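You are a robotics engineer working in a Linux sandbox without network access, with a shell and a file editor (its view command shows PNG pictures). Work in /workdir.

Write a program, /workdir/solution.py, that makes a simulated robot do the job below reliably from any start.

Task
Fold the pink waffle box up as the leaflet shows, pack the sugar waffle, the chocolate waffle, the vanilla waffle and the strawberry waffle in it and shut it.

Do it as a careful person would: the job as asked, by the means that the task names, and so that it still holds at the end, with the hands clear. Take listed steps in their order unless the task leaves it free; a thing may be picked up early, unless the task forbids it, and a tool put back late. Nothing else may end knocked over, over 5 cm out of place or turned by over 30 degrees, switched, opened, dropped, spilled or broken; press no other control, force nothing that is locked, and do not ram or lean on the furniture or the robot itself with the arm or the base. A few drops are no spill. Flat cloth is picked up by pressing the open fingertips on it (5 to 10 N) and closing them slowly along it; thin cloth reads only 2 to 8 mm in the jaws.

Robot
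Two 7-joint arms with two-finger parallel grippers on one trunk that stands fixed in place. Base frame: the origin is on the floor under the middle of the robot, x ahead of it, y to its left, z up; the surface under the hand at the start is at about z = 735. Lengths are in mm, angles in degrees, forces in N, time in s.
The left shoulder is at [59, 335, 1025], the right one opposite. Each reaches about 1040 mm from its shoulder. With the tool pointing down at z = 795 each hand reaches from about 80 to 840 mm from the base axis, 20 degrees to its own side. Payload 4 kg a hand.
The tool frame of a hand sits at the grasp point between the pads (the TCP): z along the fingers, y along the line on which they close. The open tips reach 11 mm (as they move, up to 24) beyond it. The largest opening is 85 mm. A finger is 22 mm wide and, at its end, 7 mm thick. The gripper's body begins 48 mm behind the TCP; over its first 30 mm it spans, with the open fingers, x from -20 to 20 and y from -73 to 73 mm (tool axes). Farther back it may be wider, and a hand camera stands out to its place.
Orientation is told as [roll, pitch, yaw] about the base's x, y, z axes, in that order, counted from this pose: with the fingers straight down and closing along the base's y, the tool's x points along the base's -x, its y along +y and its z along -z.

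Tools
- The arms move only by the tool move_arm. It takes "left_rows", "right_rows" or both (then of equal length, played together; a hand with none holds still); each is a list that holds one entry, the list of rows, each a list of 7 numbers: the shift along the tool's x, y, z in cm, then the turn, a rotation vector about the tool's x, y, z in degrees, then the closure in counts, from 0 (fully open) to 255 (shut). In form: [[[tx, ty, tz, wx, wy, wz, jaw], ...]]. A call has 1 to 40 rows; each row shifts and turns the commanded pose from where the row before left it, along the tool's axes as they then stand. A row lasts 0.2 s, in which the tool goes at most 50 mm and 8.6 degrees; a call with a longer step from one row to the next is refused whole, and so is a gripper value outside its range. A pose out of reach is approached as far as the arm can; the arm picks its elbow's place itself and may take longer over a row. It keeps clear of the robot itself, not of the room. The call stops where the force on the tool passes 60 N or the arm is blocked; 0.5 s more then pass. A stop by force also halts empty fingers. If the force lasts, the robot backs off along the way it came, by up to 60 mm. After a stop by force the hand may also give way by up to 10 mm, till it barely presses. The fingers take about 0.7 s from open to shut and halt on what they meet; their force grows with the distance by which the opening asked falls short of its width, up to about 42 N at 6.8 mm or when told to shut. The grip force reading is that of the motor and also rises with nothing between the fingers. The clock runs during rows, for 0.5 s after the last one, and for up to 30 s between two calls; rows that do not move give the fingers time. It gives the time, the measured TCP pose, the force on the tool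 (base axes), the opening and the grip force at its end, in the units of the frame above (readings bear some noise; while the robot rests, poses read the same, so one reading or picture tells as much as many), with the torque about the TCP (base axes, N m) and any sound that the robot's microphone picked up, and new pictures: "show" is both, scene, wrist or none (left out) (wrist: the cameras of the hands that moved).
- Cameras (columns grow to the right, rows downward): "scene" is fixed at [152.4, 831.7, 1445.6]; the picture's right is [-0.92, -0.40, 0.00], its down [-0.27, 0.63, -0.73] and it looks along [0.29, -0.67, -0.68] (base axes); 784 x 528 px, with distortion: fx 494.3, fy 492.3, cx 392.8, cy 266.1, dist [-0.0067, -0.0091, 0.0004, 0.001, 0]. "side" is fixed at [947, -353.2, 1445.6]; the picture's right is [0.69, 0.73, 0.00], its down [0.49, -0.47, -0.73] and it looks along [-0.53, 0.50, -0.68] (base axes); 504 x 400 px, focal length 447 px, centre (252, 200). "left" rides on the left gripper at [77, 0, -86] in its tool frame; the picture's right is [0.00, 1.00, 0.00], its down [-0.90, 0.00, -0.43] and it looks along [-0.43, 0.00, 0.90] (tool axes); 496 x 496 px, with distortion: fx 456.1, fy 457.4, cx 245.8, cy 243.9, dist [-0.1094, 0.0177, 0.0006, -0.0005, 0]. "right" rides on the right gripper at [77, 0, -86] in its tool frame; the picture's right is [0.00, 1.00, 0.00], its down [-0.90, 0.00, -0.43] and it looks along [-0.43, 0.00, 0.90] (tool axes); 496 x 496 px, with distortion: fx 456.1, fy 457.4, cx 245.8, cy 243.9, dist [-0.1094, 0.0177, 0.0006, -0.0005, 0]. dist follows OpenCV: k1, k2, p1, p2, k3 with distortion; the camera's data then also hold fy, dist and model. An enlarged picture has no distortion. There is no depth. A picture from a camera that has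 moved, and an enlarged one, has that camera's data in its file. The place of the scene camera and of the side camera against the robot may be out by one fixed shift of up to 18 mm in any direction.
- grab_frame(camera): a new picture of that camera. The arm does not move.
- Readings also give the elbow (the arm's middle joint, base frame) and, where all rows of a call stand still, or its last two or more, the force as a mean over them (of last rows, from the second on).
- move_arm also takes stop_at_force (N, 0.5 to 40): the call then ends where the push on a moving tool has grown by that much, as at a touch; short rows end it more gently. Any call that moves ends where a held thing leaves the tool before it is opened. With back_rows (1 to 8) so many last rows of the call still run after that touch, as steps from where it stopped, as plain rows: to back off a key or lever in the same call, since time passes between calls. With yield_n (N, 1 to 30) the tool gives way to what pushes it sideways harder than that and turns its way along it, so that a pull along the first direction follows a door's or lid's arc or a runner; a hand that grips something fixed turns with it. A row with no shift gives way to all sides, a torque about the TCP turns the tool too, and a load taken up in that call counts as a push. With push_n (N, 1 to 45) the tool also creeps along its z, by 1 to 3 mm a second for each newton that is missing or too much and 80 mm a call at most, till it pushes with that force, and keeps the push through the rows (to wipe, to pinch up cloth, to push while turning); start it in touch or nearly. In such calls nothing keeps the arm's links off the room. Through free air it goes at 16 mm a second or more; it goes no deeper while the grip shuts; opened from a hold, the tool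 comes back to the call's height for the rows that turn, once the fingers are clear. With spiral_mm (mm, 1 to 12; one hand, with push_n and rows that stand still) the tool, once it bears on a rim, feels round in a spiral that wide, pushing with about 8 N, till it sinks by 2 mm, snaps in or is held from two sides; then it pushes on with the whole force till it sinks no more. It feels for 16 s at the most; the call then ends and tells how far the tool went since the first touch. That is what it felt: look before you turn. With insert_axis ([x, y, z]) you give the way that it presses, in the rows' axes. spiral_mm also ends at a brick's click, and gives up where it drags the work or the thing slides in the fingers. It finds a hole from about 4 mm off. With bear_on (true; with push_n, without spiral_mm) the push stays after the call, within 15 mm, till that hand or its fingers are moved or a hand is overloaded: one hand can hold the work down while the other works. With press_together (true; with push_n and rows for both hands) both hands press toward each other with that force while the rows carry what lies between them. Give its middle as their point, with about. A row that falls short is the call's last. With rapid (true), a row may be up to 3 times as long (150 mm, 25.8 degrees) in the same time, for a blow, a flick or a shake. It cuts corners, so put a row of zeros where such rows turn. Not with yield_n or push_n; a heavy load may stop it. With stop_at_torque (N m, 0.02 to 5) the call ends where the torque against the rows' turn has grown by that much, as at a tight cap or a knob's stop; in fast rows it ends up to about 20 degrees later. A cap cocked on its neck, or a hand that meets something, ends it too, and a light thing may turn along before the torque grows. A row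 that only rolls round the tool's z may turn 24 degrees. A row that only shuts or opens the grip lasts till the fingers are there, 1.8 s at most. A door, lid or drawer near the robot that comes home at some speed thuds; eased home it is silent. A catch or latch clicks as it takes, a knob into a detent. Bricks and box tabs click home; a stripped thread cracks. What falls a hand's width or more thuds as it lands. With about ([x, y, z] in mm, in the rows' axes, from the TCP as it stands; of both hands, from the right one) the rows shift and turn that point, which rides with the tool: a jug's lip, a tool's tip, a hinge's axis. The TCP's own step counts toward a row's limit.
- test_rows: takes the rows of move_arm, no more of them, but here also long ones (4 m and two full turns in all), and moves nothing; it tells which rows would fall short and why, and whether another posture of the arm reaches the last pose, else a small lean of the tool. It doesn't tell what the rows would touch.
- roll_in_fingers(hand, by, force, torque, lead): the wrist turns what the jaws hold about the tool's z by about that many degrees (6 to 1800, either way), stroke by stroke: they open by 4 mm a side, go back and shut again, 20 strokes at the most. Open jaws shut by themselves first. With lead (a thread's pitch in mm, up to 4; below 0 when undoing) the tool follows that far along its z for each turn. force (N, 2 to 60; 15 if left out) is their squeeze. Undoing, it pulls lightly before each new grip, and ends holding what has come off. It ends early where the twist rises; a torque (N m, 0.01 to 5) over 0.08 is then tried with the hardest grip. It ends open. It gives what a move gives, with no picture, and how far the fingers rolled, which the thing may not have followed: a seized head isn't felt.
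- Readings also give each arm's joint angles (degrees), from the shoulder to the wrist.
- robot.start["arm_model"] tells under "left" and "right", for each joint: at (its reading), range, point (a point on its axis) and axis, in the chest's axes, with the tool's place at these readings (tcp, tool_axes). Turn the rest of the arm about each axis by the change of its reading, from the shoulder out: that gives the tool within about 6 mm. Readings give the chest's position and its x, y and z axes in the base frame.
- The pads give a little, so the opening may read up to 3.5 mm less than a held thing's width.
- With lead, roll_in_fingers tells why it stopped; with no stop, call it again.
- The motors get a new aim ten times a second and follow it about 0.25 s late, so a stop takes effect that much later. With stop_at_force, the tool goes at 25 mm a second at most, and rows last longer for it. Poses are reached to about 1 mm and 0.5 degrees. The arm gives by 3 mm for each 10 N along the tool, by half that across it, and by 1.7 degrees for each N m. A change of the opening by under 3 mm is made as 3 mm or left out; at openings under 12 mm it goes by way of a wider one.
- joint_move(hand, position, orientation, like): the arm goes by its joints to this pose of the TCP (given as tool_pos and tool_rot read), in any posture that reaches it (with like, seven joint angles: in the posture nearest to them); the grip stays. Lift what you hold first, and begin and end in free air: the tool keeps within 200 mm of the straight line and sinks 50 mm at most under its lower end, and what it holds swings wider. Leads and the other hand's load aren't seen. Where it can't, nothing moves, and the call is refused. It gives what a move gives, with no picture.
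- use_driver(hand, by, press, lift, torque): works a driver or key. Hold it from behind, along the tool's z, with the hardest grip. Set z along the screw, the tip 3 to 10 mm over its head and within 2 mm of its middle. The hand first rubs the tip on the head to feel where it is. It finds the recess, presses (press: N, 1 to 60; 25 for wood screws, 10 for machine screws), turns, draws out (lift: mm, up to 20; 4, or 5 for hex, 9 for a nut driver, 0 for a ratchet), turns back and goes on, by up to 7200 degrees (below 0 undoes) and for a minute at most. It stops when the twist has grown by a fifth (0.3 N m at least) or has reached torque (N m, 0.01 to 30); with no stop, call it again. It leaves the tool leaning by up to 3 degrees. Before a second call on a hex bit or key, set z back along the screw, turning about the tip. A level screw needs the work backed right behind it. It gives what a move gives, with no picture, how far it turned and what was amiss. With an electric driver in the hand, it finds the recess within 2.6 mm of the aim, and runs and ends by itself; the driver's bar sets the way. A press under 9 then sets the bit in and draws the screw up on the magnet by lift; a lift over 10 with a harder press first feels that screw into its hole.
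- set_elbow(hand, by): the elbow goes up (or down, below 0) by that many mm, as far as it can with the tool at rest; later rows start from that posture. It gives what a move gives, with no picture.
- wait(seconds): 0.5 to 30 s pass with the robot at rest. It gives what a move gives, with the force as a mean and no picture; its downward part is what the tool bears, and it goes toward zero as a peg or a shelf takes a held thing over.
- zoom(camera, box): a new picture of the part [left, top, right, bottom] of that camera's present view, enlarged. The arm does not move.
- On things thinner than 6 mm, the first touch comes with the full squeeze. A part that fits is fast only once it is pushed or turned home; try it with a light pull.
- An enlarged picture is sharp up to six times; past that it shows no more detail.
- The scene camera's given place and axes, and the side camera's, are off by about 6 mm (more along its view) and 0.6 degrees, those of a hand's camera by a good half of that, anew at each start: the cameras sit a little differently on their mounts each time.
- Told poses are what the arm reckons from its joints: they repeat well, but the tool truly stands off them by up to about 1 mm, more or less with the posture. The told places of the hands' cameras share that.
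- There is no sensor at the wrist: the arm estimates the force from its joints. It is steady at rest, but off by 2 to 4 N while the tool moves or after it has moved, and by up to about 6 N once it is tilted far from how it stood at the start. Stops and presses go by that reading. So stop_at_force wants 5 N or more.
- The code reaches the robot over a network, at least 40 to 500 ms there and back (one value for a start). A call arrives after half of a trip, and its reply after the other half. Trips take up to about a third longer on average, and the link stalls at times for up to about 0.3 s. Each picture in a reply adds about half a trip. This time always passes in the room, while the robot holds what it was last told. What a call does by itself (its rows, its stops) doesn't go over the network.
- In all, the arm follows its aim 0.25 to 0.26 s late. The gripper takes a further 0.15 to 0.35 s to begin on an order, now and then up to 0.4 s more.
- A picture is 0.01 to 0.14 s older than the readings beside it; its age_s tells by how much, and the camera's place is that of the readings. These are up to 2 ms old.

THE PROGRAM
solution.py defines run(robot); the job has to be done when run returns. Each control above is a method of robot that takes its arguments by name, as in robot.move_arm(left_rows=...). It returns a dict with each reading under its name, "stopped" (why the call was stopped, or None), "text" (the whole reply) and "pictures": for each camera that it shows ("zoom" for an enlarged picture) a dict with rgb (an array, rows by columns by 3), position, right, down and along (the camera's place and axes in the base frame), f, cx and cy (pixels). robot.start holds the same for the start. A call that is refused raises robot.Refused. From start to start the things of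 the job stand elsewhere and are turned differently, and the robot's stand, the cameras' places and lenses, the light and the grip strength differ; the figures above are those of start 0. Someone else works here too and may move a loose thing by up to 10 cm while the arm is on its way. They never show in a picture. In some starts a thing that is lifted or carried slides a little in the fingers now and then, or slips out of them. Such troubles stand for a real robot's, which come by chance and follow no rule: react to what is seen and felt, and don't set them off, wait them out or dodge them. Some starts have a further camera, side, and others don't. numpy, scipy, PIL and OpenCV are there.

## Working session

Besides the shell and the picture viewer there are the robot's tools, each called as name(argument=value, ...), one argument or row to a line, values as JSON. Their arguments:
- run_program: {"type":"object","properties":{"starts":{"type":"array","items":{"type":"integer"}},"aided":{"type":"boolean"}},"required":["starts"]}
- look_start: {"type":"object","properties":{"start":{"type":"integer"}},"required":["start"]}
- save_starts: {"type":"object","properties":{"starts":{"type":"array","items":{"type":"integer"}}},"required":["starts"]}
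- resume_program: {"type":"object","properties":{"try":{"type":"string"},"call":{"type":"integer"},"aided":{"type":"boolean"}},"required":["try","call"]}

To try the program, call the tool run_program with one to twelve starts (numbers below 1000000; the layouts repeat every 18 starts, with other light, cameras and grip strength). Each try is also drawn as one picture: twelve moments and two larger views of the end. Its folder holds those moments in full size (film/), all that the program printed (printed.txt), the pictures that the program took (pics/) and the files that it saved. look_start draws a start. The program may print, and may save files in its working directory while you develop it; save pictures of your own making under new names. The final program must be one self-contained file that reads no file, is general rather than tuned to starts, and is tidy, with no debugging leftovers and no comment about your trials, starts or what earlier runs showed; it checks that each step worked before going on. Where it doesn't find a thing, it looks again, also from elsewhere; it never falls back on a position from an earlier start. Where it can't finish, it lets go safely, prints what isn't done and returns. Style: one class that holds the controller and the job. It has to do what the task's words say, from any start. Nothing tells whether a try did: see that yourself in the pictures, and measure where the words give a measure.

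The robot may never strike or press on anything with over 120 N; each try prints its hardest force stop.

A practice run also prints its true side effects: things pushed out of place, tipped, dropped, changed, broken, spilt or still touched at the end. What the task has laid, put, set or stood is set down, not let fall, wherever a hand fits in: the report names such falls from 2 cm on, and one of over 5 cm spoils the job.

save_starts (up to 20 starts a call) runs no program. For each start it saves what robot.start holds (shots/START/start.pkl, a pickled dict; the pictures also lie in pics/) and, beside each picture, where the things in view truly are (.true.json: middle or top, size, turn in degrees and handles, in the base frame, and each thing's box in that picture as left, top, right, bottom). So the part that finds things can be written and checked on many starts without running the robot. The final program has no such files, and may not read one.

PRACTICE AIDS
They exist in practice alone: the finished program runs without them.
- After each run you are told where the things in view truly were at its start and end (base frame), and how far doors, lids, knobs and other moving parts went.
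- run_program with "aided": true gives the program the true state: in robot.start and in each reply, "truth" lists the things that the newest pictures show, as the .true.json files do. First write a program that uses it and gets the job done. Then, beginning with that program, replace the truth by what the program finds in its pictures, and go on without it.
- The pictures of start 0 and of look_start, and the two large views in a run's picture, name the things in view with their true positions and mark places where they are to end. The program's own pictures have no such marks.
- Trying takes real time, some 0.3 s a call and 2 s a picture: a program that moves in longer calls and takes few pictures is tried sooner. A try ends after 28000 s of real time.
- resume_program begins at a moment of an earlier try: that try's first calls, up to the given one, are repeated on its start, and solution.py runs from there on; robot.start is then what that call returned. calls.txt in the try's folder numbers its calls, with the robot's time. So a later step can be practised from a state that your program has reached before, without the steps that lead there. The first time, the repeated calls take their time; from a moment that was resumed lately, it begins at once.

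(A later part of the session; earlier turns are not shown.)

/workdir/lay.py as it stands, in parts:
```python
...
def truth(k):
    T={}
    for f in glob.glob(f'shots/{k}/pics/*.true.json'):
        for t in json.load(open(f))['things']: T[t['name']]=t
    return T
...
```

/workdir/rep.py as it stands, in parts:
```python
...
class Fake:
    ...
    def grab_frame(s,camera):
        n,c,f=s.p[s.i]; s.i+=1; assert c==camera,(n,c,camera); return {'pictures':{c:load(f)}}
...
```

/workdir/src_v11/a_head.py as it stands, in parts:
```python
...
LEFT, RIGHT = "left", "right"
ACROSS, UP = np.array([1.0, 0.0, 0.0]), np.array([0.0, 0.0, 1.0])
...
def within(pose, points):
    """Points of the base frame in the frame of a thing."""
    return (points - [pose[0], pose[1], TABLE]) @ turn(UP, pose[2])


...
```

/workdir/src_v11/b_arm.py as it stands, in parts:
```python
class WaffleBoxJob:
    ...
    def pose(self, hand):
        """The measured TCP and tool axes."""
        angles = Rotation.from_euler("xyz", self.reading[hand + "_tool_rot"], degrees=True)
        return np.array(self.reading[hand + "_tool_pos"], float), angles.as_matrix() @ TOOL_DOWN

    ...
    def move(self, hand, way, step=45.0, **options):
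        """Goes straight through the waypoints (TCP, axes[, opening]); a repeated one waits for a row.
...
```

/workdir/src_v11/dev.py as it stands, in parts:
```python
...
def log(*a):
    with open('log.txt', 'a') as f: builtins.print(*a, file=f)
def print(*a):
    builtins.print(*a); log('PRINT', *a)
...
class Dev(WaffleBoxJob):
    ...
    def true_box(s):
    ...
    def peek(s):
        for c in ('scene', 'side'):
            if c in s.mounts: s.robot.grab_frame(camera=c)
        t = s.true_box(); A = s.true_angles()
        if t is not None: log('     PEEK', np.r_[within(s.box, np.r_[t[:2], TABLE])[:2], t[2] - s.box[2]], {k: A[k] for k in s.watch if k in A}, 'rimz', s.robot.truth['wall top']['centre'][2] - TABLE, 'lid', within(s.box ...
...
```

View /tmp/sheet.png

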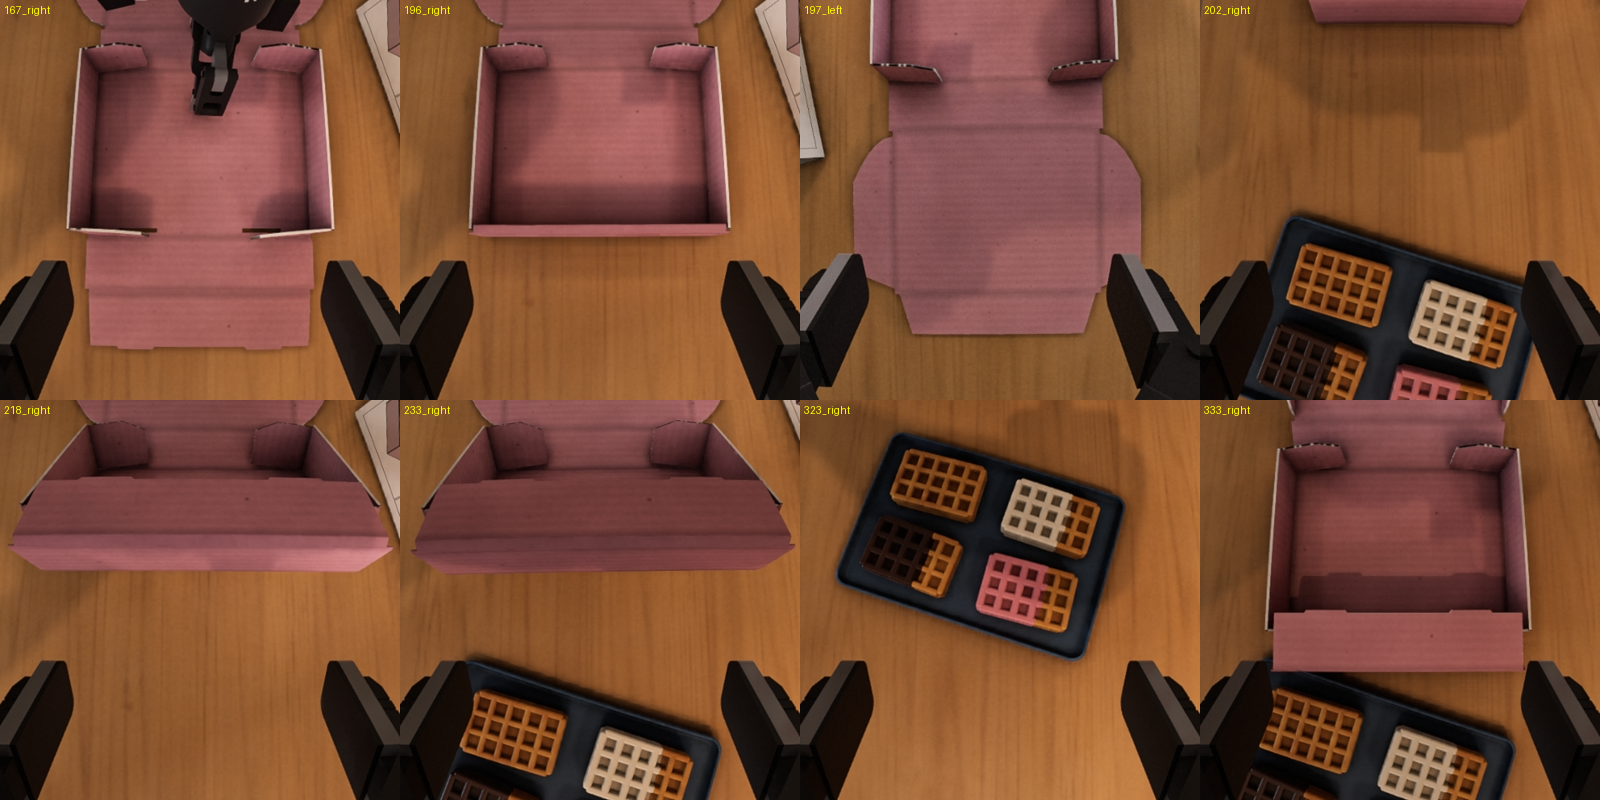

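```bash
cd /workdir && sed -n '138,171p' runs/113_start7009/calls.txt | cut -c1-200; cat src/b_arm.py; cat build.py; cat src/dev.py
```

```text
138 261.3 s grab_frame
139 261.6 s grab_frame
140 262.0 s grab_frame
141 262.3 s grab_frame
142 263.9 s move_arm
143 265.5 s move_arm
144 266.8 s move_arm
145 267.0 s grab_frame
146 267.4 s grab_frame
147 267.7 s grab_frame
148 268.1 s grab_frame
149 270.9 s move_arm
150 272.6 s move_arm
151 274.6 s move_arm
152 275.7 s move_arm
153 282.6 s move_arm
154 285.3 s wait
155 287.5 s move_arm
156 291.0 s move_arm
157 295.3 s move_arm
158 298.0 s move_arm
159 301.8 s move_arm
160 304.2 s move_arm
161 306.1 s move_arm
162 309.8 s move_arm
163 311.9 s move_arm
164 314.2 s move_arm
165 316.4 s move_arm
166 319.1 s move_arm
167 321.6 s move_arm
168 324.1 s move_arm
169 326.5 s move_arm
170 330.4 s move_arm
171 330.6 s grab_frame
class WaffleBoxJob:
    """The controller of the two arms and the job that they do."""

    def __init__(self, robot):
        self.robot = robot
        self.reading = robot.start
        chest = np.array(robot.start["chest axes"], float).T
        self.shoulder = {hand: robot.start["chest position"] + chest @ robot.start["arm_model"][hand]["point"][1] for hand in (LEFT, RIGHT)}
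        self.aim = {hand: self.pose(hand) for hand in (LEFT, RIGHT)}
        self.opening = {hand: FULL_OPENING for hand in (LEFT, RIGHT)}
        self.relief = {}
        self.clicks = 0
        self.pinched = self.carrying = False
        self.mounts = {camera: np.zeros(6) for camera in robot.start["pictures"]}
        self.casts = {camera: np.zeros(2) for camera in self.mounts}
        self.angles = dict.fromkeys(PANELS, 0.0)
        self.box, self.tray, self.leaflet = np.zeros(3), None, None

    # ---------------------------------------------------------------- arms

    def pose(self, hand):
        """The measured TCP and tool axes."""
        angles = Rotation.from_euler("xyz", self.reading[hand + "_tool_rot"], degrees=True)
        return np.array(self.reading[hand + "_tool_pos"], float), angles.as_matrix() @ TOOL_DOWN

    def force(self, hand):
        return np.array(self.reading[hand + "_wrist_force"], float)

    def is_empty(self, hand):
        """Whether the fingers squeeze nothing, in two readings running."""
        if self.reading[hand + "_gripper_force"] < EMPTY_GRIP:
            self.rest(0.5)
        return self.reading[hand + "_gripper_force"] < EMPTY_GRIP

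    def move(self, hand, way, step=45.0, **options):
        """Goes straight through the waypoints (TCP, axes[, opening]); a repeated one waits for a row.

        Tells whether the hand got to the end. Card that slides off the fingers stops a call, but not the move;
        nor does a waffle that only slides in them.
        """
        place, axes = self.aim[hand]
        poses, rows = [], []
        for goal, goal_axes, *opening in way:
            self.opening[hand] = opening[0] if opening else self.opening[hand]
            jaw = int(round(255 * (1 - self.opening[hand] / FULL_OPENING)))
            rotation = Rotation.from_matrix(axes.T @ goal_axes).as_rotvec(degrees=True)
            count = int(max(1, np.ceil(np.linalg.norm(goal - place) / step), np.ceil(np.linalg.norm(rotation) / 8.0)))
            shift, rotation = (goal - place) / count, rotation / count
            for _ in range(count):
                rows.append([*map(float, axes.T @ shift / 10), *map(float, rotation), jaw])
                place, axes = place + shift, axes @ turn(rotation, 1.0)
                poses.append((place, axes, self.opening[hand]))
        self.aim[hand] = place, axes
        for first in range(0, len(rows), 40):
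            reply = self.reading = self.robot.move_arm(**{hand + "_rows": [rows[first:first + 40]]}, **options)
            self.clicks += str(reply.get("heard")).count("click")
            if self.carrying and self.is_empty(hand):
                self.carrying = False
                raise RuntimeError("a waffle has slipped out of the fingers")
            if reply["stopped"] or "out of reach" in reply["text"]:
                self.aim[hand] = self.pose(hand)
                slid = re.search(r"row (\d+).*held thing", reply["stopped"] or "")
                if not slid:
                    return False
                return self.move(hand, poses[first + int(slid[1]):] or poses[-1:], step, **options)
        return True

    def shift(self, hand, by, step=45.0, **options):
        place, axes = self.aim[hand]
        return self.move(hand, [(place + by, axes)], step, **options)

    def rest(self, seconds):
        self.reading = self.robot.wait(seconds=seconds)

    def travel(self, hand, goal, goal_axes, opening=None, height=130.0):
        """Rises to this height over the table, crosses over, turning the way the wrist allows, and comes down."""
        place, axes = self.aim[hand]
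        level = TABLE + height + tip_reach(0.0)
        start = np.array([place[0], place[1], max(place[2], level)])
        end = np.array([goal[0], goal[1], max(goal[2], level)])
        first, last = attitude_of(axes), attitude_of(goal_axes)
        first[0], last[0] = MIDDLE_YAW[hand] + wrap(np.array([first[0], last[0]]) - MIDDLE_YAW[hand])
        count = int(max(np.linalg.norm(end - start) / 44, np.linalg.norm(last - first) / 7.8)) + 1
        way = [(start + t * (end - start), attitude(*(first + t * (last - first)))) for t in np.linspace(0, 1, count + 1)]
        opening = self.opening[hand] if opening is None else opening
        way = [way[0]] + [(*pose, opening) for pose in way[1:] + [(goal, goal_axes)]]
        if not self.move(hand, way):
            raise RuntimeError(f"the {hand} hand did not get to its place")

    def swing_to(self, hand, goal, goal_axes):
        """Goes by the joints to a pose in free air, into a posture with the elbow outward and room for the wrist to turn."""
        mirror = 1.0 if hand == RIGHT else -1.0
        bearing = mirror * np.degrees(np.arctan2(*(goal - self.shoulder[hand])[1::-1]))
        roll = min(160.0 + mirror * attitude_of(goal_axes)[0] - bearing, 165.0)
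        like = [float(bearing) - 20.0, 35.0, -30.0, 85.0, 15.0, 65.0, float(roll)]
        orientation = Rotation.from_matrix(goal_axes @ TOOL_DOWN).as_euler("xyz", degrees=True)
        try:
            self.reading = self.robot.joint_move(hand=hand, position=goal.tolist(), orientation=orientation.tolist(), like=like)
        except self.robot.Refused:
            self.travel(hand, goal, goal_axes)
        self.aim[hand] = self.pose(hand)

    # ---------------------------------------------------------------- box frame

    def at(self, x, y, z):
        """A point of the box frame in the base frame."""
        return np.array([*self.box[:2], TABLE]) + self.along(x, y, z)

    def along(self, x, y, z):
        """A vector of the box frame in the base frame."""
        return turn(UP, self.box[2]) @ [x, y, z]

    def axes(self, yaw, lean_x=0.0, lean_y=0.0):
        """An attitude that is told in the box frame."""
        return turn(UP, self.box[2]) @ attitude(yaw, lean_x, lean_y)

    @staticmethod
    def tip_at(point, axes, opening):
        """The TCP pose that puts the middle between the fingertips over a point, their lowest corner at its height."""
        drop = PAD_HALF_WIDTH * abs(axes[2, 0]) + (opening / 2 + PAD_THICKNESS) * abs(axes[2, 1])
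        return point + drop * UP - tip_reach(opening) * axes[:, 2], axes

    def confirm_box(self):
        """Refines the box's pose from new views; it must not have changed much."""
        before = self.box
        if not self.locate_box(self.take()) or np.linalg.norm(self.box - before) > 12.0:
            raise RuntimeError("the box is not where it was")

    def approach(self, hand, goal, goal_axes, opening, height=70.0):
        """Travels to over a pose at the box, higher if its floor is raised, and comes down if the box is still there."""
        height += HALF_Y * sin(self.angles["floor"])
        self.travel(hand, np.array([*goal[:2], TABLE + height + tip_reach(0.0)]), goal_axes, opening, height)
        self.confirm_box()
        if not self.move(hand, [(goal, goal_axes)]):
            raise RuntimeError(f"the {hand} hand met something over the box")

    def hold(self, hand, x, y, axes, push=34.0, against=(0.0, 0.0), height=70.0, level=CARD):
        """Presses the card on the table with both fingertips, till that hand is lifted off.

        The arm pushes sideways as it gives; that push is taken out, or turned against the one to come.
        """
        self.approach(hand, *self.tip_at(self.at(x, y, level + 3), axes, FULL_OPENING), FULL_OPENING, height)
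        free = self.force(hand)
        most = min(push, PRESSING_MOMENT / np.linalg.norm((self.aim[hand][0] - self.shoulder[hand])[:2]))
        for push in (float(most), 0.8 * float(most)):
            press = dict(push_n=push, bear_on=True, insert_axis=[float(v) for v in -UP @ axes])
            self.move(hand, [self.aim[hand]] * 4, **press)
            sideways = (self.force(hand) - free - self.along(*against, 0.0)) * [1, 1, 0]
            if self.move(hand, [(self.aim[hand][0] + GIVE_SIDEWAYS * sideways, axes)] * 3, **press):
                break
        self.relief[hand] = GIVE_DOWN * push * UP - GIVE_SIDEWAYS * sideways
        self.confirm_box()
        if (self.force(hand) - free)[2] < 0.4 * push:
            raise RuntimeError(f"the {hand} hand does not hold the box down")

    def lift_off(self, hand):
        """Unloads a hand that presses along the way it was loaded, so that it drags nothing, and lifts it."""
        start = self.pose(hand)[0]
        place, axes = self.aim[hand]
        eased = place + self.relief.pop(hand, 0.0)
        self.move(hand, [(eased, axes), (eased + 25.0 * UP, axes)], step=10.0)
        for _ in range(2):
            self.aim[hand] = self.pose(hand)
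            if self.aim[hand][0][2] > start[2] + 12:
                break
            self.shift(hand, 25.0 * UP, step=12.5)
        self.aim[hand] = self.pose(hand)

    def drag(self, handle, goal):
        """Takes the box by a standing wall and slides it to a new pose (x, y, yaw)."""
        hand, x, y, yaw, tips = handle
        axes = self.axes(yaw)
        place = self.tip_at(self.at(x, y, tips), axes, 0.0)[0]
        over = place + 4.0 * np.sign(self.along(x, y, 0.0) @ axes[:, 1]) * axes[:, 1]
        self.approach(hand, over, axes, 45.0)
        self.move(hand, [(over, axes, 20.0), (place, axes, 0.0)] + [(place, axes)] * 4)
        origin = self.at(0, 0, 0)
        change = np.r_[goal[:2] - self.box[:2], 0.0]
        swing = wrap(goal[2] - self.box[2])
        way = [(origin + t * change + turn(UP, t * swing) @ (place - origin), turn(UP, t * swing) @ axes)
               for t in np.linspace(0, 1, 2 + int(max(np.linalg.norm(change) / 20, abs(swing) / 4)))]
        self.box = np.array(goal, float)
        self.move(hand, way + way[-1:] + [(*way[-1], 45.0)] * 4)
import sys, glob, base64, pickle
# usage: build.py script.py [run_dir:mark[:call] ...]   |   build.py final
parts = sorted(glob.glob('src/[a-z]_*.py'))
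if sys.argv[1] == 'final':
    txt = ''.join(open(p).read() for p in parts)
else:
    txt = ''.join(open(p).read() for p in parts if not p.endswith('z_run.py'))
    state = {}
    for arg in sys.argv[2:]:
        run, mark, *call = arg.split(':'); raw = open(f'runs/{run}/mark_{mark}.pkl', 'rb').read()
        n = int(call[0]) if call else pickle.loads(raw)['n']
        clock = next((float(l.split()[1]) for l in open(f'runs/{run}/calls.txt') if l.split()[0] == str(n)), 0.0)
        state[clock] = base64.b64encode(raw).decode(), n, arg; print(run, 'resume at call', n, clock)
    txt += open('src/dev.py').read() + f'\nSTATE = {state!r}\n' + open(sys.argv[1]).read()
open('solution.py', 'w').write(txt); compile(txt, 'solution.py', 'exec')

# ======================================================================== development only
import json, pickle, base64, time, traceback, builtins
np.set_printoptions(precision=1, suppress=True, linewidth=220)
PIV = {'right side': (106.3, 0), 'left side': (-106.3, 0), 'back wall': (0, 85.5), 'front wall': (0, -85.5)}
TRUE = {'far wall': 'right side', 'near wall': 'left side', 'far front ear': 'right front ear', 'far back ear': 'right back ear', 'near front ear': 'left front ear',
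        'near back ear': 'left back ear', 'rim': 'wall top', 'far wing': 'right lid wing', 'near wing': 'left lid wing', 'flap': 'lid flap'}
def log(*a):
    with open('log.txt', 'a') as f: builtins.print(*a, file=f)
def print(*a):
    builtins.print(*a); log('PRINT', *a)
def segd(a, b, c, d):
    t = np.linspace(0, 1, 25)[:, None]; return np.linalg.norm((a + t * (b - a))[:, None] - (c + t * (d - c))[None], axis=2).min()
class Spy:
    def __init__(s, robot):
        s.r = robot; s.start = dict(robot.start); s.Refused = robot.Refused; s.job = None; s.n = 0; s.truth = {}; s.note(robot.start)
    def note(s, r):
        for x in r.get('truth') or []: s.truth[x['name'].replace('pink waffle box ', '')] = dict(x, n=s.n)
    def __getattr__(s, name):
        f = getattr(s.r, name)
        def call(**k):
            r = f(**k); s.n += 1; j = s.job; s.note(r)
            open('texts.txt', 'a').write(f'### {s.n} {name}\n' + r['text'] + '\n')
            if name in ('move_arm', 'joint_move', 'set_elbow'):
                ch = []
                for h in (LEFT, RIGHT):
                    tcp, ax, pts, _ = j.kinematics(h, np.array(r[h + '_joint angles'])); ch.append([pts[1], pts[3], pts[5], tcp - 100 * ax[:, 2]])
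                gap = min(segd(*ch[0][a:a + 2], *ch[1][b:b + 2]) for a in range(3) for b in range(3))
                for h in (LEFT, RIGHT):
                    if h + '_rows' in k or k.get('hand') == h:
                        Rb = turn(UP, j.box[2]); p = np.array(r[h + '_tool_pos'])
                        R = Rotation.from_euler('xyz', r[h + '_tool_rot'], degrees=True).as_matrix() @ TOOL_DOWN
                        tip = Rb.T @ (p + tip_reach(min(85, r[h + '_width'])) * R[:, 2] - j.at(0, 0, 0))
                        log(f"#{s.n} {r['clock']:.0f}s {h[0]} tip", tip, 'lag', Rb.T @ (j.aim[h][0] - p), 'att', np.round(attitude_of(Rb.T @ R)).astype(int), 'F', Rb.T @ r[h + '_wrist_force'], f"w{r[h + '_width']} g{r[h + '_gripper_force']}", 'q', np.round(r[h + '_joint angles']).astype(int), f'gap{gap:.0f}', ('STOP ' + r['stopped'][:90] if 'as much as' not in r['stopped'] else 'touch') if r['stopped'] else '')
            if name not in ('grab_frame', 'zoom'):
                for l in r['text'].split('\n'):
                    if l.split(':')[0] not in r and ('allow a turn' not in l or 'out of reach' in l) and 'as much as' not in l or 'out of reach' in l: log('     >', l[:300])
            if r.get('heard'): log('     HEARD', r['heard'])
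            return r
        return call
class Dev(WaffleBoxJob):
    def joints(self, hand):
        return np.array(self.reading[hand + "_joint angles"], float)

    def kinematics(self, hand, joints):
        """The TCP, the tool axes, and each joint's point and axis at these joint angles."""
        arm = self.arms[hand]
        axes = np.array(self.reading["chest axes"], float).T
        shift = np.array(self.reading["chest position"], float)
        points, directions = [], []
        steps = Rotation.from_rotvec(np.radians(joints - arm["at"])[:, None] * np.array(arm["axis"])).as_matrix()
        for point, axis, step in zip(arm["point"], arm["axis"], steps):
            points.append(axes @ point + shift)
            directions.append(axes @ axis)
            axes = axes @ step
            shift = points[-1] - axes @ point
        return axes @ arm["tcp"] + shift, axes @ np.array(arm["tool_axes"]).T, np.array(points), np.array(directions)

    def true_box(s):
        T = s.robot.truth; b = T.get('pink waffle box')
        if not b: return None
        A = [(0, 0)]; P = [b['centre'][:2]]
        for k, v in PIV.items():
            if k in T and T[k]['n'] > b['n'] - 4: A.append(v); P.append(T[k]['pivot'][:2])
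        A = np.array(A, float); P = np.array(P, float)
        if b['centre'][2] > TABLE + 8 and 'back wall' in T: A = np.array([PIV['back wall']]); P = np.array([T['back wall']['pivot'][:2]])
        f = lambda x: np.r_[(A @ turn(UP, x[2])[:2, :2].T + x[:2] - P).ravel(), x[2] - b['yaw']]
        return least_squares(f, [*b['centre'][:2], b['yaw']]).x
    def true_angles(s):
        T = s.robot.truth
        A = {k: T[TRUE.get(k, k)]['now'] for k in PANELS if TRUE.get(k, k) in T and T[TRUE.get(k, k)]['n'] > s.robot.n - 5}
        if 'pink waffle box' in T:
            A['floor'] = round(float(np.degrees(np.arcsin(np.clip((T['pink waffle box']['centre'][2] - TABLE - 1) / HALF_Y, -1, 1)))), 1)
            if 'back wall' in A: A['back wall'] = round(A['back wall'] - A['floor'], 1)
        return A
    def take(s, *cams):
        views = super().take(*cams); s.shots += 1
        pickle.dump(dict(views=[dict(camera=v['camera'], lens=v['lens'], position=v['position'], axes=v['axes'], png=cv2.imencode('.png', v['rgb'])[1]) for v in views], truth=s.robot.truth, true_box=s.true_box(), true_angles=s.true_angles(), box=s.box, angles=dict(s.angles), mounts=dict(s.mounts), n=s.robot.n, step=s.now), open(f'shot_{s.robot.n:04d}.pkl', 'wb'))
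        return views
    def fit_box(s, *a, **k):
        s.agree = super().fit_box(*a, **k); return s.agree
    def locate_box(s, views, creases=()):
        t0 = time.process_time(); ok = super().locate_box(views, creases); t = s.true_box(); A = s.true_angles(); sh = lambda k: ''.join(w[0] for w in k.split()) + (k[-3] if ' w' in k else '') if ' ' in k else k
        log(f'== #{s.robot.n} {s.now} ok={ok} box', s.box, 'err', None if t is None else s.box - t, f'len {s.agree:.0f} wood', np.array([100 * s.on_table_colour(v) for v in views]).astype(int), ' '.join(f'{sh(k)}={s.angles[k]:.0f}/{A.get(k, "?")}' for k in PANELS if k in creases or abs(s.angles[k] - A.get(k, s.angles[k])) > 5), f'cpu{time.process_time() - t0:.1f}')
        return ok
    def locate_neighbours(s, views):
        old = s.tray, s.leaflet; super().locate_neighbours(views); T = s.robot.truth
        for k, a, b in (('waffle tray', old[0], s.tray), ('waffle box leaflet', old[1], s.leaflet)):
            t = T.get(k); t = t and (t['centre'][:2], t['yaw'])
            if a is not b or t != s.last.get(k): log('   ', k, b, 'true', t)
            s.last[k] = t
    def find_waffles(s, view, *a, **k):
        found = super().find_waffles(view, *a, **k); T = s.robot.truth
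        log('   waffles', *[f"{fl[:4]} {p} top {h:.0f} " + (f"err {np.r_[p[:2] - T[fl + ' waffle']['centre'][:2], wrap(p[2] - T[fl + ' waffle']['yaw'], 180), h + 725 - T[fl + ' waffle']['centre'][2]]}" if fl + ' waffle' in T else '') for p, h, fl in found])
        return found
    def drag(s, wall, goal):
        log('DRAG', wall, s.box, '->', goal); super().drag(wall, goal)
    def peek(s):
        for c in ('scene', 'side'):
            if c in s.mounts: s.robot.grab_frame(camera=c)
        t = s.true_box(); A = s.true_angles()
        if t is not None: log('     PEEK', np.r_[within(s.box, np.r_[t[:2], TABLE])[:2], t[2] - s.box[2]], {k: A[k] for k in s.watch if k in A}, 'rimz', s.robot.truth['wall top']['centre'][2] - TABLE, 'lid', within(s.box, np.array(s.robot.truth['lid']['centre'])), 'crease', within(s.box, np.array(s.robot.truth['back wall']['pivot'])))
    def move(s, *a, **k):
        ok = super().move(*a, **k)
        if s.inlid: s.peek()
        return ok
    peeks = (); inlid = False; watch = ('back wall', 'lid', 'flap', 'far wing', 'near wing')
    def shut_lid(s):
        s.inlid = s.now in s.peeks; super().shut_lid(); s.inlid = False
    def make_back(s):
        s.inlid = s.now in s.peeks; super().make_back(); s.inlid = False
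    def make_room(s, step):
        super().make_room(step); log('STEP', step, 'box', s.box, 'margin', s.margin(step, s.box[None]))
    def mark(s, name):
        st = {k: v for k, v in s.__dict__.items() if k not in ('robot', 'reading')}
        pickle.dump(dict(state=st, n=s.robot.n, reading={k: v for k, v in s.reading.items() if k not in ('pictures', 'truth', 'scene', 'side', 'left', 'right')}), open(f'mark_{name.replace(" ", "_")}.pkl', 'wb'))
        log(f'@@ MARK {name} call {s.robot.n} clock {s.reading["clock"]}')
def run(robot):
    key = min(STATE, key=lambda c: abs(c - robot.start['clock'])) if STATE else None
    saved = pickle.loads(base64.b64decode(STATE[key][0])) if STATE else None
    spy = Spy(robot)
    if saved: spy.start = {'pictures': {}, 'arm_model': saved['state']['arms'], **saved['reading'], **spy.start}; spy.n = STATE[key][1]
    j = Dev(spy); j.arms = spy.start['arm_model']; spy.job = j; j.done = []; j.shots = 0; j.now = 'survey'; j.last = {}
    if saved: j.__dict__.update(saved['state']); j.case = STATE[key][2]; j.aim = {h: j.pose(h) for h in (LEFT, RIGHT)} if spy.n != saved['n'] else j.aim
    try:
        script(j)
    except RuntimeError as e:
        print('TROUBLE', e)
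    except Exception:
        print(traceback.format_exc())
def whole(j, until=None):
    if not j.done:
        j.survey(); j.done.append('survey'); j.locate_box(j.take()); log('MOUNTS', {k: np.round(v, 2).tolist() for k, v in j.mounts.items()}); j.mark('survey')
    for step in j.plan():
        if step[0] not in j.done:
            j.now = step[0]; j.fold(*step); j.done.append(step[0]); j.mark(step[0])
            if step[0] == until: return
    print('ALL DONE, clicks', j.clicks)
```

```bash
cd /workdir && cat src/a_head.py
```

```text
"""Folds a roll-front waffle box from its flat blank, packs four waffles in it and shuts it.

Box frame: origin on the table under the middle of the box's floor, y from the front wall to the lid,
x across and away from the robot, z up. A pose on the table is (x, y, yaw).
Lengths are in mm, angles in degrees, forces in N.
"""
import re

import cv2
import numpy as np
from scipy.optimize import least_squares
from scipy.spatial.distance import cdist
from scipy.spatial.transform import Rotation

LEFT, RIGHT = "left", "right"
ACROSS, UP = np.array([1.0, 0.0, 0.0]), np.array([0.0, 0.0, 1.0])
TOOL_DOWN = np.diag([-1.0, 1.0, -1.0])
TABLE = 735.0

# The arms and their grippers.
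FULL_OPENING = 85.0
PAD_HALF_WIDTH, PAD_THICKNESS = 11.0, 6.5
GIVE_SIDEWAYS, GIVE_DOWN = 0.7, 0.6
WRIST_TO_TCP, SHORTEST_REACH, LONGEST_REACH = 309.5, 252.0, 700.0
PRESSING_REACH, PRESSING_MOMENT = 835.0, 25000.0
MIDDLE_YAW = {LEFT: 120.0, RIGHT: -100.0}

# How far the mount of a fixed camera and that of a hand's camera may be off: shifts, then turns.
MOUNT_DOUBT = (np.array([6.0, 6.0, 8.0, 0.3, 0.3, 0.3]), np.array([1.5, 1.5, 2.0, 0.15, 0.15, 0.15]))

# The redness and the yellowness of the table and of the card, and how far the card's colour shows beyond its edges.
WOOD, PINK = (0.37, 0.6), (0.42, 0.02)
FRINGE = 1.7

# The blank, measured between the middles of its creases.
CARD = 2.0
HALF_X, HALF_Y = 106.3, 85.5
WALL, RIM, INNER = 48.5, 5.7, 45.5
EAR_Y = 82.7
LID, LID_HALF_X, WING, FLAP = 161.5, 102.0, 38.5, 40.0
LID_Y = HALF_Y + WALL


def strip(root, end, length):
    """The outline of a panel with these half widths at its crease and at its end."""
    return np.array([(-root, 0.0), (root, 0.0), (end, length), (-end, length)])


FRONT_EAR = np.array([(1.2, 0.0), (45.6, 0.0), (45.6, 40.0), (35.2, 58.3), (1.2, 58.3)])
BACK_EAR = np.array([(1.2, 0.0), (45.6, 0.0), (45.6, 37.0), (35.6, 54.6), (1.2, 54.6)])
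WING_OUTLINE = np.array([(4.5, 0.0), (157.0, 0.0), (139.6, 39.8), (51.5, 39.8), (34.0, 31.0), (19.5, 20.3), (10.0, 10.0)])

# Each panel: the one it hangs on, its crease's place and heading there, and its outline (x along the crease).
# The floor and the back wall hang on the crease between them, and their angles count from the table.
PANELS = {
    "floor": (None, (0.0, HALF_Y), 180.0, strip(HALF_X, HALF_X, 2 * HALF_Y)),
    "far wall": ("floor", (-HALF_X, HALF_Y), 90.0, strip(EAR_Y, EAR_Y, 47.7)),
    "near wall": ("floor", (HALF_X, HALF_Y), -90.0, strip(EAR_Y, EAR_Y, 47.7)),
    "far front ear": ("far wall", (EAR_Y, 0.0), -90.0, FRONT_EAR * (-1, 1)),
    "far back ear": ("far wall", (-EAR_Y, 0.0), 90.0, BACK_EAR),
    "near front ear": ("near wall", (-EAR_Y, 0.0), 90.0, FRONT_EAR),
    "near back ear": ("near wall", (EAR_Y, 0.0), -90.0, BACK_EAR * (-1, 1)),
    "front wall": ("floor", (0.0, 2 * HALF_Y), 0.0, strip(105.5, 105.5, WALL)),
    "rim": ("front wall", (0.0, WALL), 0.0, strip(102.5, 102.5, RIM)),
    "inner wall": ("rim", (0.0, RIM), 0.0, strip(102.5, 100.3, INNER + 0.5)),
    "back wall": (None, (0.0, HALF_Y), 0.0, strip(105.5, 105.5, WALL)),
    "lid": ("back wall", (0.0, WALL), 0.0, strip(LID_HALF_X, LID_HALF_X, LID)),
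    "far wing": ("lid", (LID_HALF_X, 0.0), -90.0, WING_OUTLINE * (-1, 1)),
    "near wing": ("lid", (-LID_HALF_X, 0.0), 90.0, WING_OUTLINE),
    "flap": ("lid", (0.0, LID), 0.0, strip(96.3, 85.2, FLAP + 0.7)),
}

# The least, the usual and the greatest angles of an open box that rests on its lid, and of one that stands on its floor.
ON_LID = {"floor": (25.0, 38.0, 70.0), "back wall": (-10.0, 0.0, 10.0)}
ON_FLOOR = {"floor": (-10.0, 0.0, 10.0), "back wall": (25.0, 36.0, 70.0)}

# The other things: half sizes, and the leaflet's face from the middle of its foot.
TRAY = np.array([85.0, 125.0, 12.0])
WAFFLE = np.array([42.0, 27.5, 20.0])
POCKET_PITCH = np.array([15.6, 16.3])
LEAFLET_HALF_WIDTH, LEAFLET_SLOPE = 210.0, 0.506

# How the waffles' ridges look: their lightness against the lightest part, their redness and their yellowness.
FLAVOURS = {"sugar": (0.88, 0.47, 0.8), "chocolate": (0.52, 0.48, 0.34),
            "vanilla": (0.84, 0.12, 0.2), "strawberry": (0.88, 0.56, 0.02)}

# Where each waffle goes in the box, and how the hand leans there so that its knuckles clear the nearest wall.
BEDS = {"sugar": (47.5, 40.0, -3.0), "chocolate": (-47.5, 40.0, -3.0),
        "vanilla": (47.5, -27.0, 6.0), "strawberry": (-47.5, -27.0, 6.0)}

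# The fingertips' heights with a waffle, that of its top as it crosses a wall, and the grip that leaves no dent.
CARRYING_HEIGHT, LOWEST_HEIGHT, CROSSING_TOP = 45.0, 7.0, 84.0
GRIP_OPENING, EMPTY_GRIP, LIGHT_GRIP = 49.6, 0.5, (1.3, 6.5)

# How far from a waffle's middle the walls must be for the fingers to get down beside it.
FINGER_ROOM = np.array([12.0, 46.0, 0.0])

# Where the box is taken to slide it. The first of these panels that stands higher than its angle decides:
# that angle, the hand, its place in the box frame, its yaw, and the fingertips' height.
HANDLES = {"floor": (20.0, LEFT, HALF_X, 72.0, 270.0, 34.0), "back wall": (20.0, RIGHT, 0.0, RIM / 2 - HALF_Y, 0.0, 33.0),
           "far wall": (60.0, LEFT, HALF_X, 0.0, 90.0, 14.0), "near wall": (60.0, LEFT, -HALF_X, 0.0, 90.0, 14.0)}

# The outermost places of the hands in each step: hand, fingertips in the box frame, yaw, lean toward +y, opening.
STATIONS = {
    "far wall": [(RIGHT, -70, 0, 2, -90, -20, 85), (LEFT, 176, 0, 0, 0, 0, 70), (LEFT, 110, 0, 14, 90, 0, 45)],
    "near wall": [(RIGHT, 30, 0, 2, -90, -20, 85), (LEFT, -176, 0, 0, 0, 0, 70)],
    "back ears": [(RIGHT, 0, -35, 2, -90, -20, 85), (LEFT, 141, 123, 17, 90, 0, 22), (LEFT, -141, 123, 17, 90, 0, 22)],
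    "front ears": [(RIGHT, 141, -123, 17, -90, -12, 22), (RIGHT, -141, -123, 17, -90, 0, 22)],
    "front wall": [(RIGHT, 0, -206, 0, -90, 0, 60), (RIGHT, 0, -60, 9, 0, 0, 40), (LEFT, 110, 0, 14, 90, 0, 45)],
    "back wall": [(LEFT, 106, 60, 20, 270, -43, 30), (LEFT, 106, 105, 26, 270, 47, 0), (RIGHT, 0, 82, 121, -90, -35, 85)],
    "far wing": [(RIGHT, -62, 219, 2, -90, -36, 85), (LEFT, 162, 229, 0, 0, 0, 55), (LEFT, 110, 72, 34, 270, 0, 45)],
    "near wing": [(RIGHT, 25, 219, 2, -90, -36, 85), (LEFT, -162, 229, 0, 0, 0, 55)],
    "flap": [(RIGHT, 0, 195, 2, -90, -36, 85), (LEFT, 0, 356, 0, 270, 0, 70)],
    "setting upright": [(LEFT, 106, 78, 32, 270, 29, 30), (LEFT, 106, 60, 20, 270, -10, 30)],
    "packing": [(RIGHT, 46, 40, 12, 0, 0, 58), (RIGHT, -46, -27, 16, 0, 0, 58)],
    "lid": [(LEFT, 0, 348, 45, 180, 33, 76), (LEFT, 0, 55, 26, 180, 33, 76)],
}
# The steps that are best done at one place, with the pose of the box that suits the arms best.
STAGES = [(("far wall", "near wall", "back ears", "front ears", "front wall", "back wall"), (480.0, 220.0, 0.0)),
          (("far wing", "near wing", "flap", "setting upright", "packing", "lid"), (480.0, 50.0, 0.0))]


def sin(angle):
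    return np.sin(np.radians(angle))


def cos(angle):
    return np.cos(np.radians(angle))


def turn(axis, angle):
    """The matrix of a turn about an axis."""
    return cv2.Rodrigues(np.radians(angle) * np.asarray(axis, float))[0]


def wrap(angle, period=360.0):
    return (angle + period / 2) % period - period / 2


def attitude(yaw, lean_x=0.0, lean_y=0.0):
    """Tool axes for fingers that point down, with the wrist leaning toward +x and +y."""
    return turn([-lean_y, lean_x, 0.0], 1.0) @ turn(UP, yaw) @ TOOL_DOWN


def attitude_of(axes):
    """The yaw and the two leans that give these tool axes."""
    back = -axes[:, 2]
    lean = np.degrees(np.arccos(np.clip(back[2], -1, 1))) * back[:2] / max(np.hypot(*back[:2]), 1e-9)
    upright = turn([lean[1], -lean[0], 0.0], 1.0) @ axes @ TOOL_DOWN
    return np.array([np.degrees(np.arctan2(upright[1, 0], upright[0, 0])), *lean])


def tip_reach(opening):
    """How far the fingertips stand beyond the TCP."""
    return 23.7 - 0.94 * (56.96 - np.sqrt(57.15 ** 2 - (opening / 2 - 4.7) ** 2))


def hand_corners(opening):
    """The outermost points of a hand and its camera, in the tool frame."""
    tip, knuckle = tip_reach(opening), opening / 2 + 33.0
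    half = np.array([(11, opening / 2 + PAD_THICKNESS, tip), (-11, opening / 2 + PAD_THICKNESS, tip),
                     (20, knuckle, tip - 37), (-20, knuckle, tip - 37), (20, max(knuckle, 62), -45), (-20, max(knuckle, 62), -45),
                     (-55, 20, -104), (99, 17, -85), (78, 47, -140)])
    return np.vstack([half, half * (1, -1, 1)])


def placed(poses, points):
    """Points of a thing in the base frame, for one pose of it or for an array of poses."""
    x, y, yaw = np.moveaxis(np.asarray(poses, float)[..., None], -2, 0)
    u, v, w = np.asarray(points, float).T
    return np.stack([x + u * cos(yaw) - v * sin(yaw), y + u * sin(yaw) + v * cos(yaw), TABLE + w + 0 * x], -1)


def within(pose, points):
    """Points of the base frame in the frame of a thing."""
    return (points - [pose[0], pose[1], TABLE]) @ turn(UP, pose[2])


def on_tray(tray, pose):
    """Whether a pose lies within the tray's outline."""
    return bool(np.all(np.abs(within(tray, np.array([*pose[:2], TABLE]))[:2]) < TRAY[:2]))


def grid(*axes):
    """All combinations of these values, one to a row."""
    return np.stack(np.meshgrid(*axes, indexing="ij"), -1).reshape(-1, len(axes))


def steps(reach, step):
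    return np.arange(-(reach // step), reach // step + 1) * step


def panel_frames(angles):
    """The axes and the origin of each panel in the box frame, with the creases at these angles."""
    frames = {None: (np.eye(3), CARD / 2 * UP)}
    for name, (parent, crease, heading, _) in PANELS.items():
        axes, origin = frames[parent]
        frames[name] = axes @ turn(UP, heading) @ turn(ACROSS, angles[name]), origin + axes[:, :2] @ crease
    return np.array([frames[name][0] for name in PANELS]), np.array([frames[name][1] for name in PANELS])


def folded(angles, panels, points):
    """Points, each given in the frame of its panel, in the box frame."""
    axes, origins = panel_frames(angles)
    return np.einsum("nij,nj->ni", axes[panels], points) + origins[panels]


def edge_points(spacing):
    """Points along the panels' outlines: their panels, places and directions."""
    rows = []
    for panel, (*_, outline) in enumerate(PANELS.values()):
        for start, end in zip(outline, np.roll(outline, -1, 0)):
            length = np.linalg.norm(end - start)
            rows += [(panel, *(start + (end - start) * (i + 0.5) / (length // spacing)), 0.0, *(end - start) / length, 0.0)
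                     for i in range(int(length // spacing))]
    rows = np.array(rows)
    return rows[:, 0].astype(int), rows[:, 1:4], rows[:, 4:]


# ---------------------------------------------------------------- pictures

def make_view(camera, picture, cast=(0.0, 0.0)):
    """A picture without its distortion and its colour cast, with its pixels sorted by colour."""
    lens = np.array([[picture["f"], 0, picture["cx"]], [0, picture.get("fy", picture["f"]), picture["cy"]], [0, 0, 1]], float)
    rgb = cv2.undistort(np.ascontiguousarray(picture["rgb"]), lens, np.array(picture.get("dist", np.zeros(5)), float))
    red, green, blue = np.moveaxis(cv2.GaussianBlur(rgb.astype(np.float32), (0, 0), 0.8) + 4.0, -1, 0)
    redness, yellowness = np.log(red / green) - cast[0], np.log(green / blue) - cast[1]
    return {"camera": camera, "picture": picture, "cast": cast, "lens": lens, "rgb": rgb,
            "redness": redness, "yellowness": yellowness, "light": green,
            "position": np.array(picture["position"], float),
            "axes": np.array([picture["right"], picture["down"], picture["along"]], float),
            "pink": (redness > 0.24) & (yellowness < 0.3) & (red > 40),
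            "wood": (redness > 0.18) & (yellowness > 0.36) & (red > 40),
            "blue": (redness < -0.03) & (yellowness < 0.05) & (green > 15) & (green < 90),
            "white": (np.abs(redness) < 0.17) & (yellowness < 0.3) & (green > 80)}


def on_hand(view):
    return view["camera"] in (LEFT, RIGHT)


def in_camera(view, mount, points):
    """Points in a camera's axes, given its mount's error: a shift and a rotation vector."""
    return ((points - view["position"]) @ view["axes"].T - mount[:3]) @ turn(mount[3:], 1.0)


def to_pixels(view, points):
    """Where points, given in a camera's axes, show in its picture."""
    depth = np.where(points[..., 2:] > 10.0, points[..., 2:], 1e-3)
    return points[..., :2] / depth * view["lens"].diagonal()[:2] + view["lens"][:2, 2]


def sample(image, pixels):
    """The picture's values at these pixels, interpolated; zero outside it."""
    flat = np.clip(pixels.reshape(-1, 2), -9, 9999).astype(np.float32)
    flat = np.vstack([flat, np.zeros((1000 - len(flat) % 1000, 2), np.float32)]).reshape(-1, 1000, 2)
    values = cv2.remap(image.astype(np.float32), flat, None, cv2.INTER_LINEAR)
    return values.ravel()[:pixels.size // 2].reshape(pixels.shape[:-1])


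def colour_cast(views):
    """How far the redness and the yellowness of the table and the card are off in these views of one camera."""
    points = grid(np.arange(300.0, 700.0, 10.0), np.arange(-450.0, 650.0, 10.0), [TABLE])
    colours = []
    for view in views:
        pixels = to_pixels(view, in_camera(view, np.zeros(6), points))
        pixels = pixels[sample(view["light"], pixels) > 40.0]
        colours.extend(np.c_[sample(view["redness"], pixels), sample(view["yellowness"], pixels)] + view["cast"])
    colours, casts = np.reshape(colours, (-1, 2)), grid(steps(0.45, 0.02), steps(0.29, 0.02))
    shares = [np.exp(-(cdist(casts + usual, colours) / 0.07) ** 2).sum(1) / (len(colours) + 100) for usual in (WOOD, PINK)]
    return casts[np.argmax(np.log(np.add(shares, 0.03)).sum(0) - 6.0 * np.sum(casts ** 2, 1))]


def silhouette(view, polygons):
    """The pixels that polygons, given in a camera's axes, cover."""
    mask = np.zeros(view["pink"].shape, np.uint8)
    for polygon in polygons:
        corners = []
        for start, end in zip(polygon, np.roll(polygon, -1, 0)):
            if start[2] > 15.0:
                corners.append(start)
            if (start[2] > 15.0) != (end[2] > 15.0):
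                corners.append(start + (end - start) * (15.0 - start[2]) / (end[2] - start[2]))
        if corners:
            cv2.fillPoly(mask, [np.round(to_pixels(view, np.array(corners)) * 8).astype(np.int32)], 1, shift=3)
    return mask


def soften(misses, scale):
    """Residuals whose squares grow slowly beyond this scale, so that false matches count little."""
    return np.sign(misses) * scale * np.sqrt(np.log1p((misses / scale) ** 2))
```

```bash
cd /workdir && python3 - <<'E'
import glob,re
# number of presses in the locking step, from the call lists
for d in sorted(glob.glob('runs/10[45]_*')+glob.glob('runs/11[23]_*')):
    L=[l.split() for l in open(d+'/calls.txt')]
    k=[x[3] for x in L]; t=[float(x[1]) for x in L]
    w=[i for i,x in enumerate(k) if x=='wait' and 2.0<t[i]-t[i-1]<3.6]
    out=[]
    for i in w:
        j=i+1
        while k[j]=='move_arm': j+=1
        out.append((i+1,j-i-1))
    print(d,len(L),out)
E
grep -l HEARD runs/*/log.txt | tail -40 | tr '\n' ' '
```

```text
runs/104_start6012 448 [(152, 14)]
runs/104_start6013 467 [(153, 15)]
runs/104_start6014 502 [(154, 14)]
runs/104_start6015 475 [(170, 15)]
runs/104_start6016 448 [(153, 15)]
runs/104_start6017 499 [(153, 14)]
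runs/104_start6018 447 [(153, 15)]
runs/104_start6019 446 [(154, 14)]
runs/104_start6020 447 [(153, 14)]
runs/105_start6021 488 [(182, 14)]
runs/105_start6022 484 [(168, 15)]
runs/105_start6023 458 [(152, 14)]
runs/105_start6024 448 [(154, 15)]
runs/105_start6025 450 [(154, 15)]
runs/105_start6026 471 [(152, 14)]
runs/105_start6027 478 [(153, 14)]
runs/105_start6028 445 [(153, 15)]
runs/105_start6029 467 [(154, 14)]
runs/112_start6014 519 [(175, 15)]
runs/112_start6027 456 [(152, 14)]
runs/112_start6029 457 [(153, 14)]
runs/113_start7002 459 [(153, 15)]
runs/113_start7003 461 [(154, 15)]
runs/113_start7004 488 [(169, 14)]
runs/113_start7005 491 [(169, 14)]
runs/113_start7006 478 [(154, 14)]
runs/113_start7007 491 [(152, 14)]
runs/113_start7008 472 [(153, 15)]
runs/113_start7009 493 [(154, 16)]
runs/113_start7010 472 [(168, 14)]
runs/060_start2031/log.txt runs/060_start2032/log.txt runs/060_start2033/log.txt runs/079_start3017/log.txt runs/079_start4014/log.txt runs/079_start4015/log.txt runs/079_start4033/log.txt runs/079_start4043/log.txt runs/079_start4067/log.txt runs/079_start4074/log.txt runs/079_start4096/log.txt runs/079_start4099/log.txt runs/079_start4104/log.txt runs/079_start4113/log.txt runs/080_start4001/log.txt runs/080_start4034/log.txt runs/080_start4063/log.txt runs/080_start4072/log.txt runs/080_start4086/log.txt runs/084_start4010/log.txt runs/085_start4010/log.txt runs/085_start4026/log.txt runs/085_start4028/log.txt runs/085_start4029/log.txt runs/085_start4040/log.txt runs/085_start4043/log.txt runs/085_start4048/log.txt runs/085_start4072/log.txt runs/091_start5013/log.txt runs/093_start5013/log.txt runs/095_start5013/log.txt runs/097_start4010/log.txt runs/097_start5007/log.txt runs/097_start5013/log.txt runs/097_start5020/log.txt runs/098_start4010/log.txt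 runs/099_start5007/log.txt runs/100_start5013/log.txt runs/102_start4010/log.txt runs/103_start5013/log.txt 
```

```bash
cd /workdir && ls runs/103_start5013 | grep -v shot | head -20; grep -n -A40 "STEP front wall" runs/102_start4010/log.txt | cut -c1-230 | head -70; cat exp.py | head -60
```

```text
calls.txt
film
film.png
log.txt
pics
printed.txt
solution.py
texts.txt
6:STEP front wall box [475.5 230.3   2.5] margin [29.3]
7-#190 330s l tip [ 0.4 87.6 83.2] lag [-0.4  0.4  0.2] att [ 0 10  0] F [0.2 0.4 0.1] w85.2 g0.0 q [-28  47 -48  99  35  62 144] gap268 
8-== #194 front wall ok=True box [475.3 230.3   2.5] err [-1.2  0.4 -0.1] len 3255 wood [0 0 0 0] rim=57/47.7 iwa=0/14.1 cpu0.4
9-#195 333s l tip [ 0.6 87.9  6.4] lag [-0.4  0.1  0.5] att [ 0 10  0] F [-1.4 -1.9  1. ] w85.2 g0.1 q [-25  54 -42 101  41  53 140] gap272 
10-#196 334s l tip [ 1.1 88.2  4. ] lag [-0.7 -0.1  2.9] att [0 9 0] F [-8.3 -1.1 34.4] w85.5 g0.7 q [-25  54 -42 102  42  52 140] gap271 
11-#197 336s l tip [ 1.1 88.2  3.9] lag [-5.4  0.4  3. ] att [0 9 0] F [-0.4 -1.  31.8] w85.5 g0.9 q [-25  54 -42 102  42  51 139] gap270 
12-== #201 front wall ok=True box [475.2 230.3   2.5] err [-1.4  0.5 -0.1] len 3135 wood [0 0 0 0] iwa=0/14.1 cpu0.4
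13-#202 341s r tip [  -0.5 -212.4   56.8] lag [ 0.6 -0.6 -0.2] att [ 0 -8  0] F [-0.3  0.5  0.9] w46.5 g0.1 q [ 18  51 -44  90  50  53 102] gap304 
14-#203 346s r tip [ -0.2 -73.7  54.1] lag [ 0.2 -0.7 -1.5] att [ 0 -8  0] F [-0.  -0.6  2.9] w46.5 g0.1 q [ 34  61 -43  66  49  65 102] gap168 
15-#204 348s r tip [  2.2 -68.7  12.4] lag [-2.2  1.2 -2.9] att [ 0 -8  0] F [ 1.1 -2.4  5.7] w37.2 g2.0 q [ 35  65 -41  65  50  62 102] gap160 
16-#205 352s r tip [  1.4 -83.6  13. ] lag [-1.3  1.   4.5] att [ 0 -8  0] F [ 4.4  2.7 -7.1] w8.1 g18.6 q [ 34  63 -41  68  50  61 101] gap175 
17-#206 355s r tip [ -0.3 -83.4  10.4] lag [0.3 0.9 0.2] att [ 0 -8  0] F [-1.1 -2.5  1. ] w8.7 g1.0 q [ 34  64 -41  68  50  61 101] gap175 
18-#207 357s l tip [ 1.  88.1 33.5] lag [-0.7 -0.  18.8] att [ 0 10  0] F [-1.4 -0.3 -0.1] w85.2 g0.1 q [-26  52 -44 101  39  56 142] gap174 
19-#208 361s l tip [85.1 60.3 62.6] lag [-0.3 -0.2  0.9] att [90 18  0] F [-0.  -0.3  1.9] w0.0 g23.3 q [ -7  55 -22  68  15  78  73] gap204 
20-#209 363s l tip [ 84.8 -83.   61.9] lag [0.1 0.4 1.6] att [90 18  0] F [ 1.7 -1.7 -0.9] w0.0 g23.1 q [  6  59 -23  59  12  81  62] gap146 
21-#210 365s l tip [ 85.  -83.   52.5] lag [ -0.1   0.3 -25. ] att [90 18  0] F [ 0.3 -2.4  4. ] w0.0 g23.3 q [  7  60 -22  60  12  80  62] gap145 touch
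22-     HEARD click, click
23-#211 368s l tip [85.6 60.1 63.3] lag [-0.6 -0.1  0.2] att [90 18  0] F [-1.  -2.2  2.6] w0.0 g23.8 q [ -8  55 -22  69  15  77  74] gap204 
24-#212 370s r tip [  0.6 -82.   81.5] lag [-0.5 -0.5  0. ] att [ 0 -8  0] F [-0.7  0.3  0.4] w29.7 g0.1 q [ 33  58 -43  66  47  67 104] gap201 
25-#213 372s l tip [ -0.2 225.8 240.1] lag [ 0.2 -0.2  0.4] att [90  0 25] F [-0.9  0.2  2.4] w85.2 g0.1 q [-55  32 -35  87  -6  75 113] gap356 
26-#214 376s r tip [  -0.1 -113.2  226.5] lag [ 0.2 -0.8 -0.1] att [-90   0 -35] F [-0.6  0.6 -0.3] w85.2 g0.0 q [  3  43 -51  86   7  41  49] gap449 
27-== #218 front wall ok=True box [476.  232.4   2.5] err [-1.   0.8 -0. ] len 4335 wood [0 0 0 0] fwa=89/89.4 rim=90/84.3 iwa=90/94.8 cpu1.1
28-PRINT ok 2
def script(j): whole(j, 'front wall')
```

```bash
cd /workdir && ls runs/097_start5013/mark* && cat > exp.py <<'E'
def script(j):
    j.now = 'front wall'
    j.mounts = {c: np.zeros(6) for c in j.mounts}
    j.aim = {h: j.pose(h) for h in (LEFT, RIGHT)}
    j.opening = {LEFT: 0.0, RIGHT: 8.3}; j.relief = {}
    j.watch = ('front wall', 'rim', 'inner wall', 'far front ear', 'near front ear', 'far wall', 'near wall')
    j.robot.grab_frame(camera='scene'); j.robot.grab_frame(camera='side')
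    j.box = j.true_box(); log(j.box, j.robot.start['text'])
    j.peek()
    log(within(j.box, j.aim[RIGHT][0]), within(j.box, j.aim[LEFT][0]))
    over = j.aim[LEFT]
    for force in (15.0, 25.0, 38.0):
        j.move(LEFT, [(over[0] - 36.0 * UP, over[1])], step=3.0, stop_at_force=force); j.peek()
    j.robot.grab_frame(camera='right'); j.robot.grab_frame(camera='left')
    j.move(LEFT, [over], step=20); j.peek()
    log({k: (v['centre'], v.get('now')) for k, v in j.robot.truth.items()})
E
python3 build.py exp.py 097_start5013:front_ears
```

```text
runs/097_start5013/mark_back_ears.pkl
runs/097_start5013/mark_far_wall.pkl
runs/097_start5013/mark_front_ears.pkl
runs/097_start5013/mark_front_wall.pkl
runs/097_start5013/mark_near_wall.pkl
runs/097_start5013/mark_survey.pkl
097_start5013 resume at call 155 271.8
```

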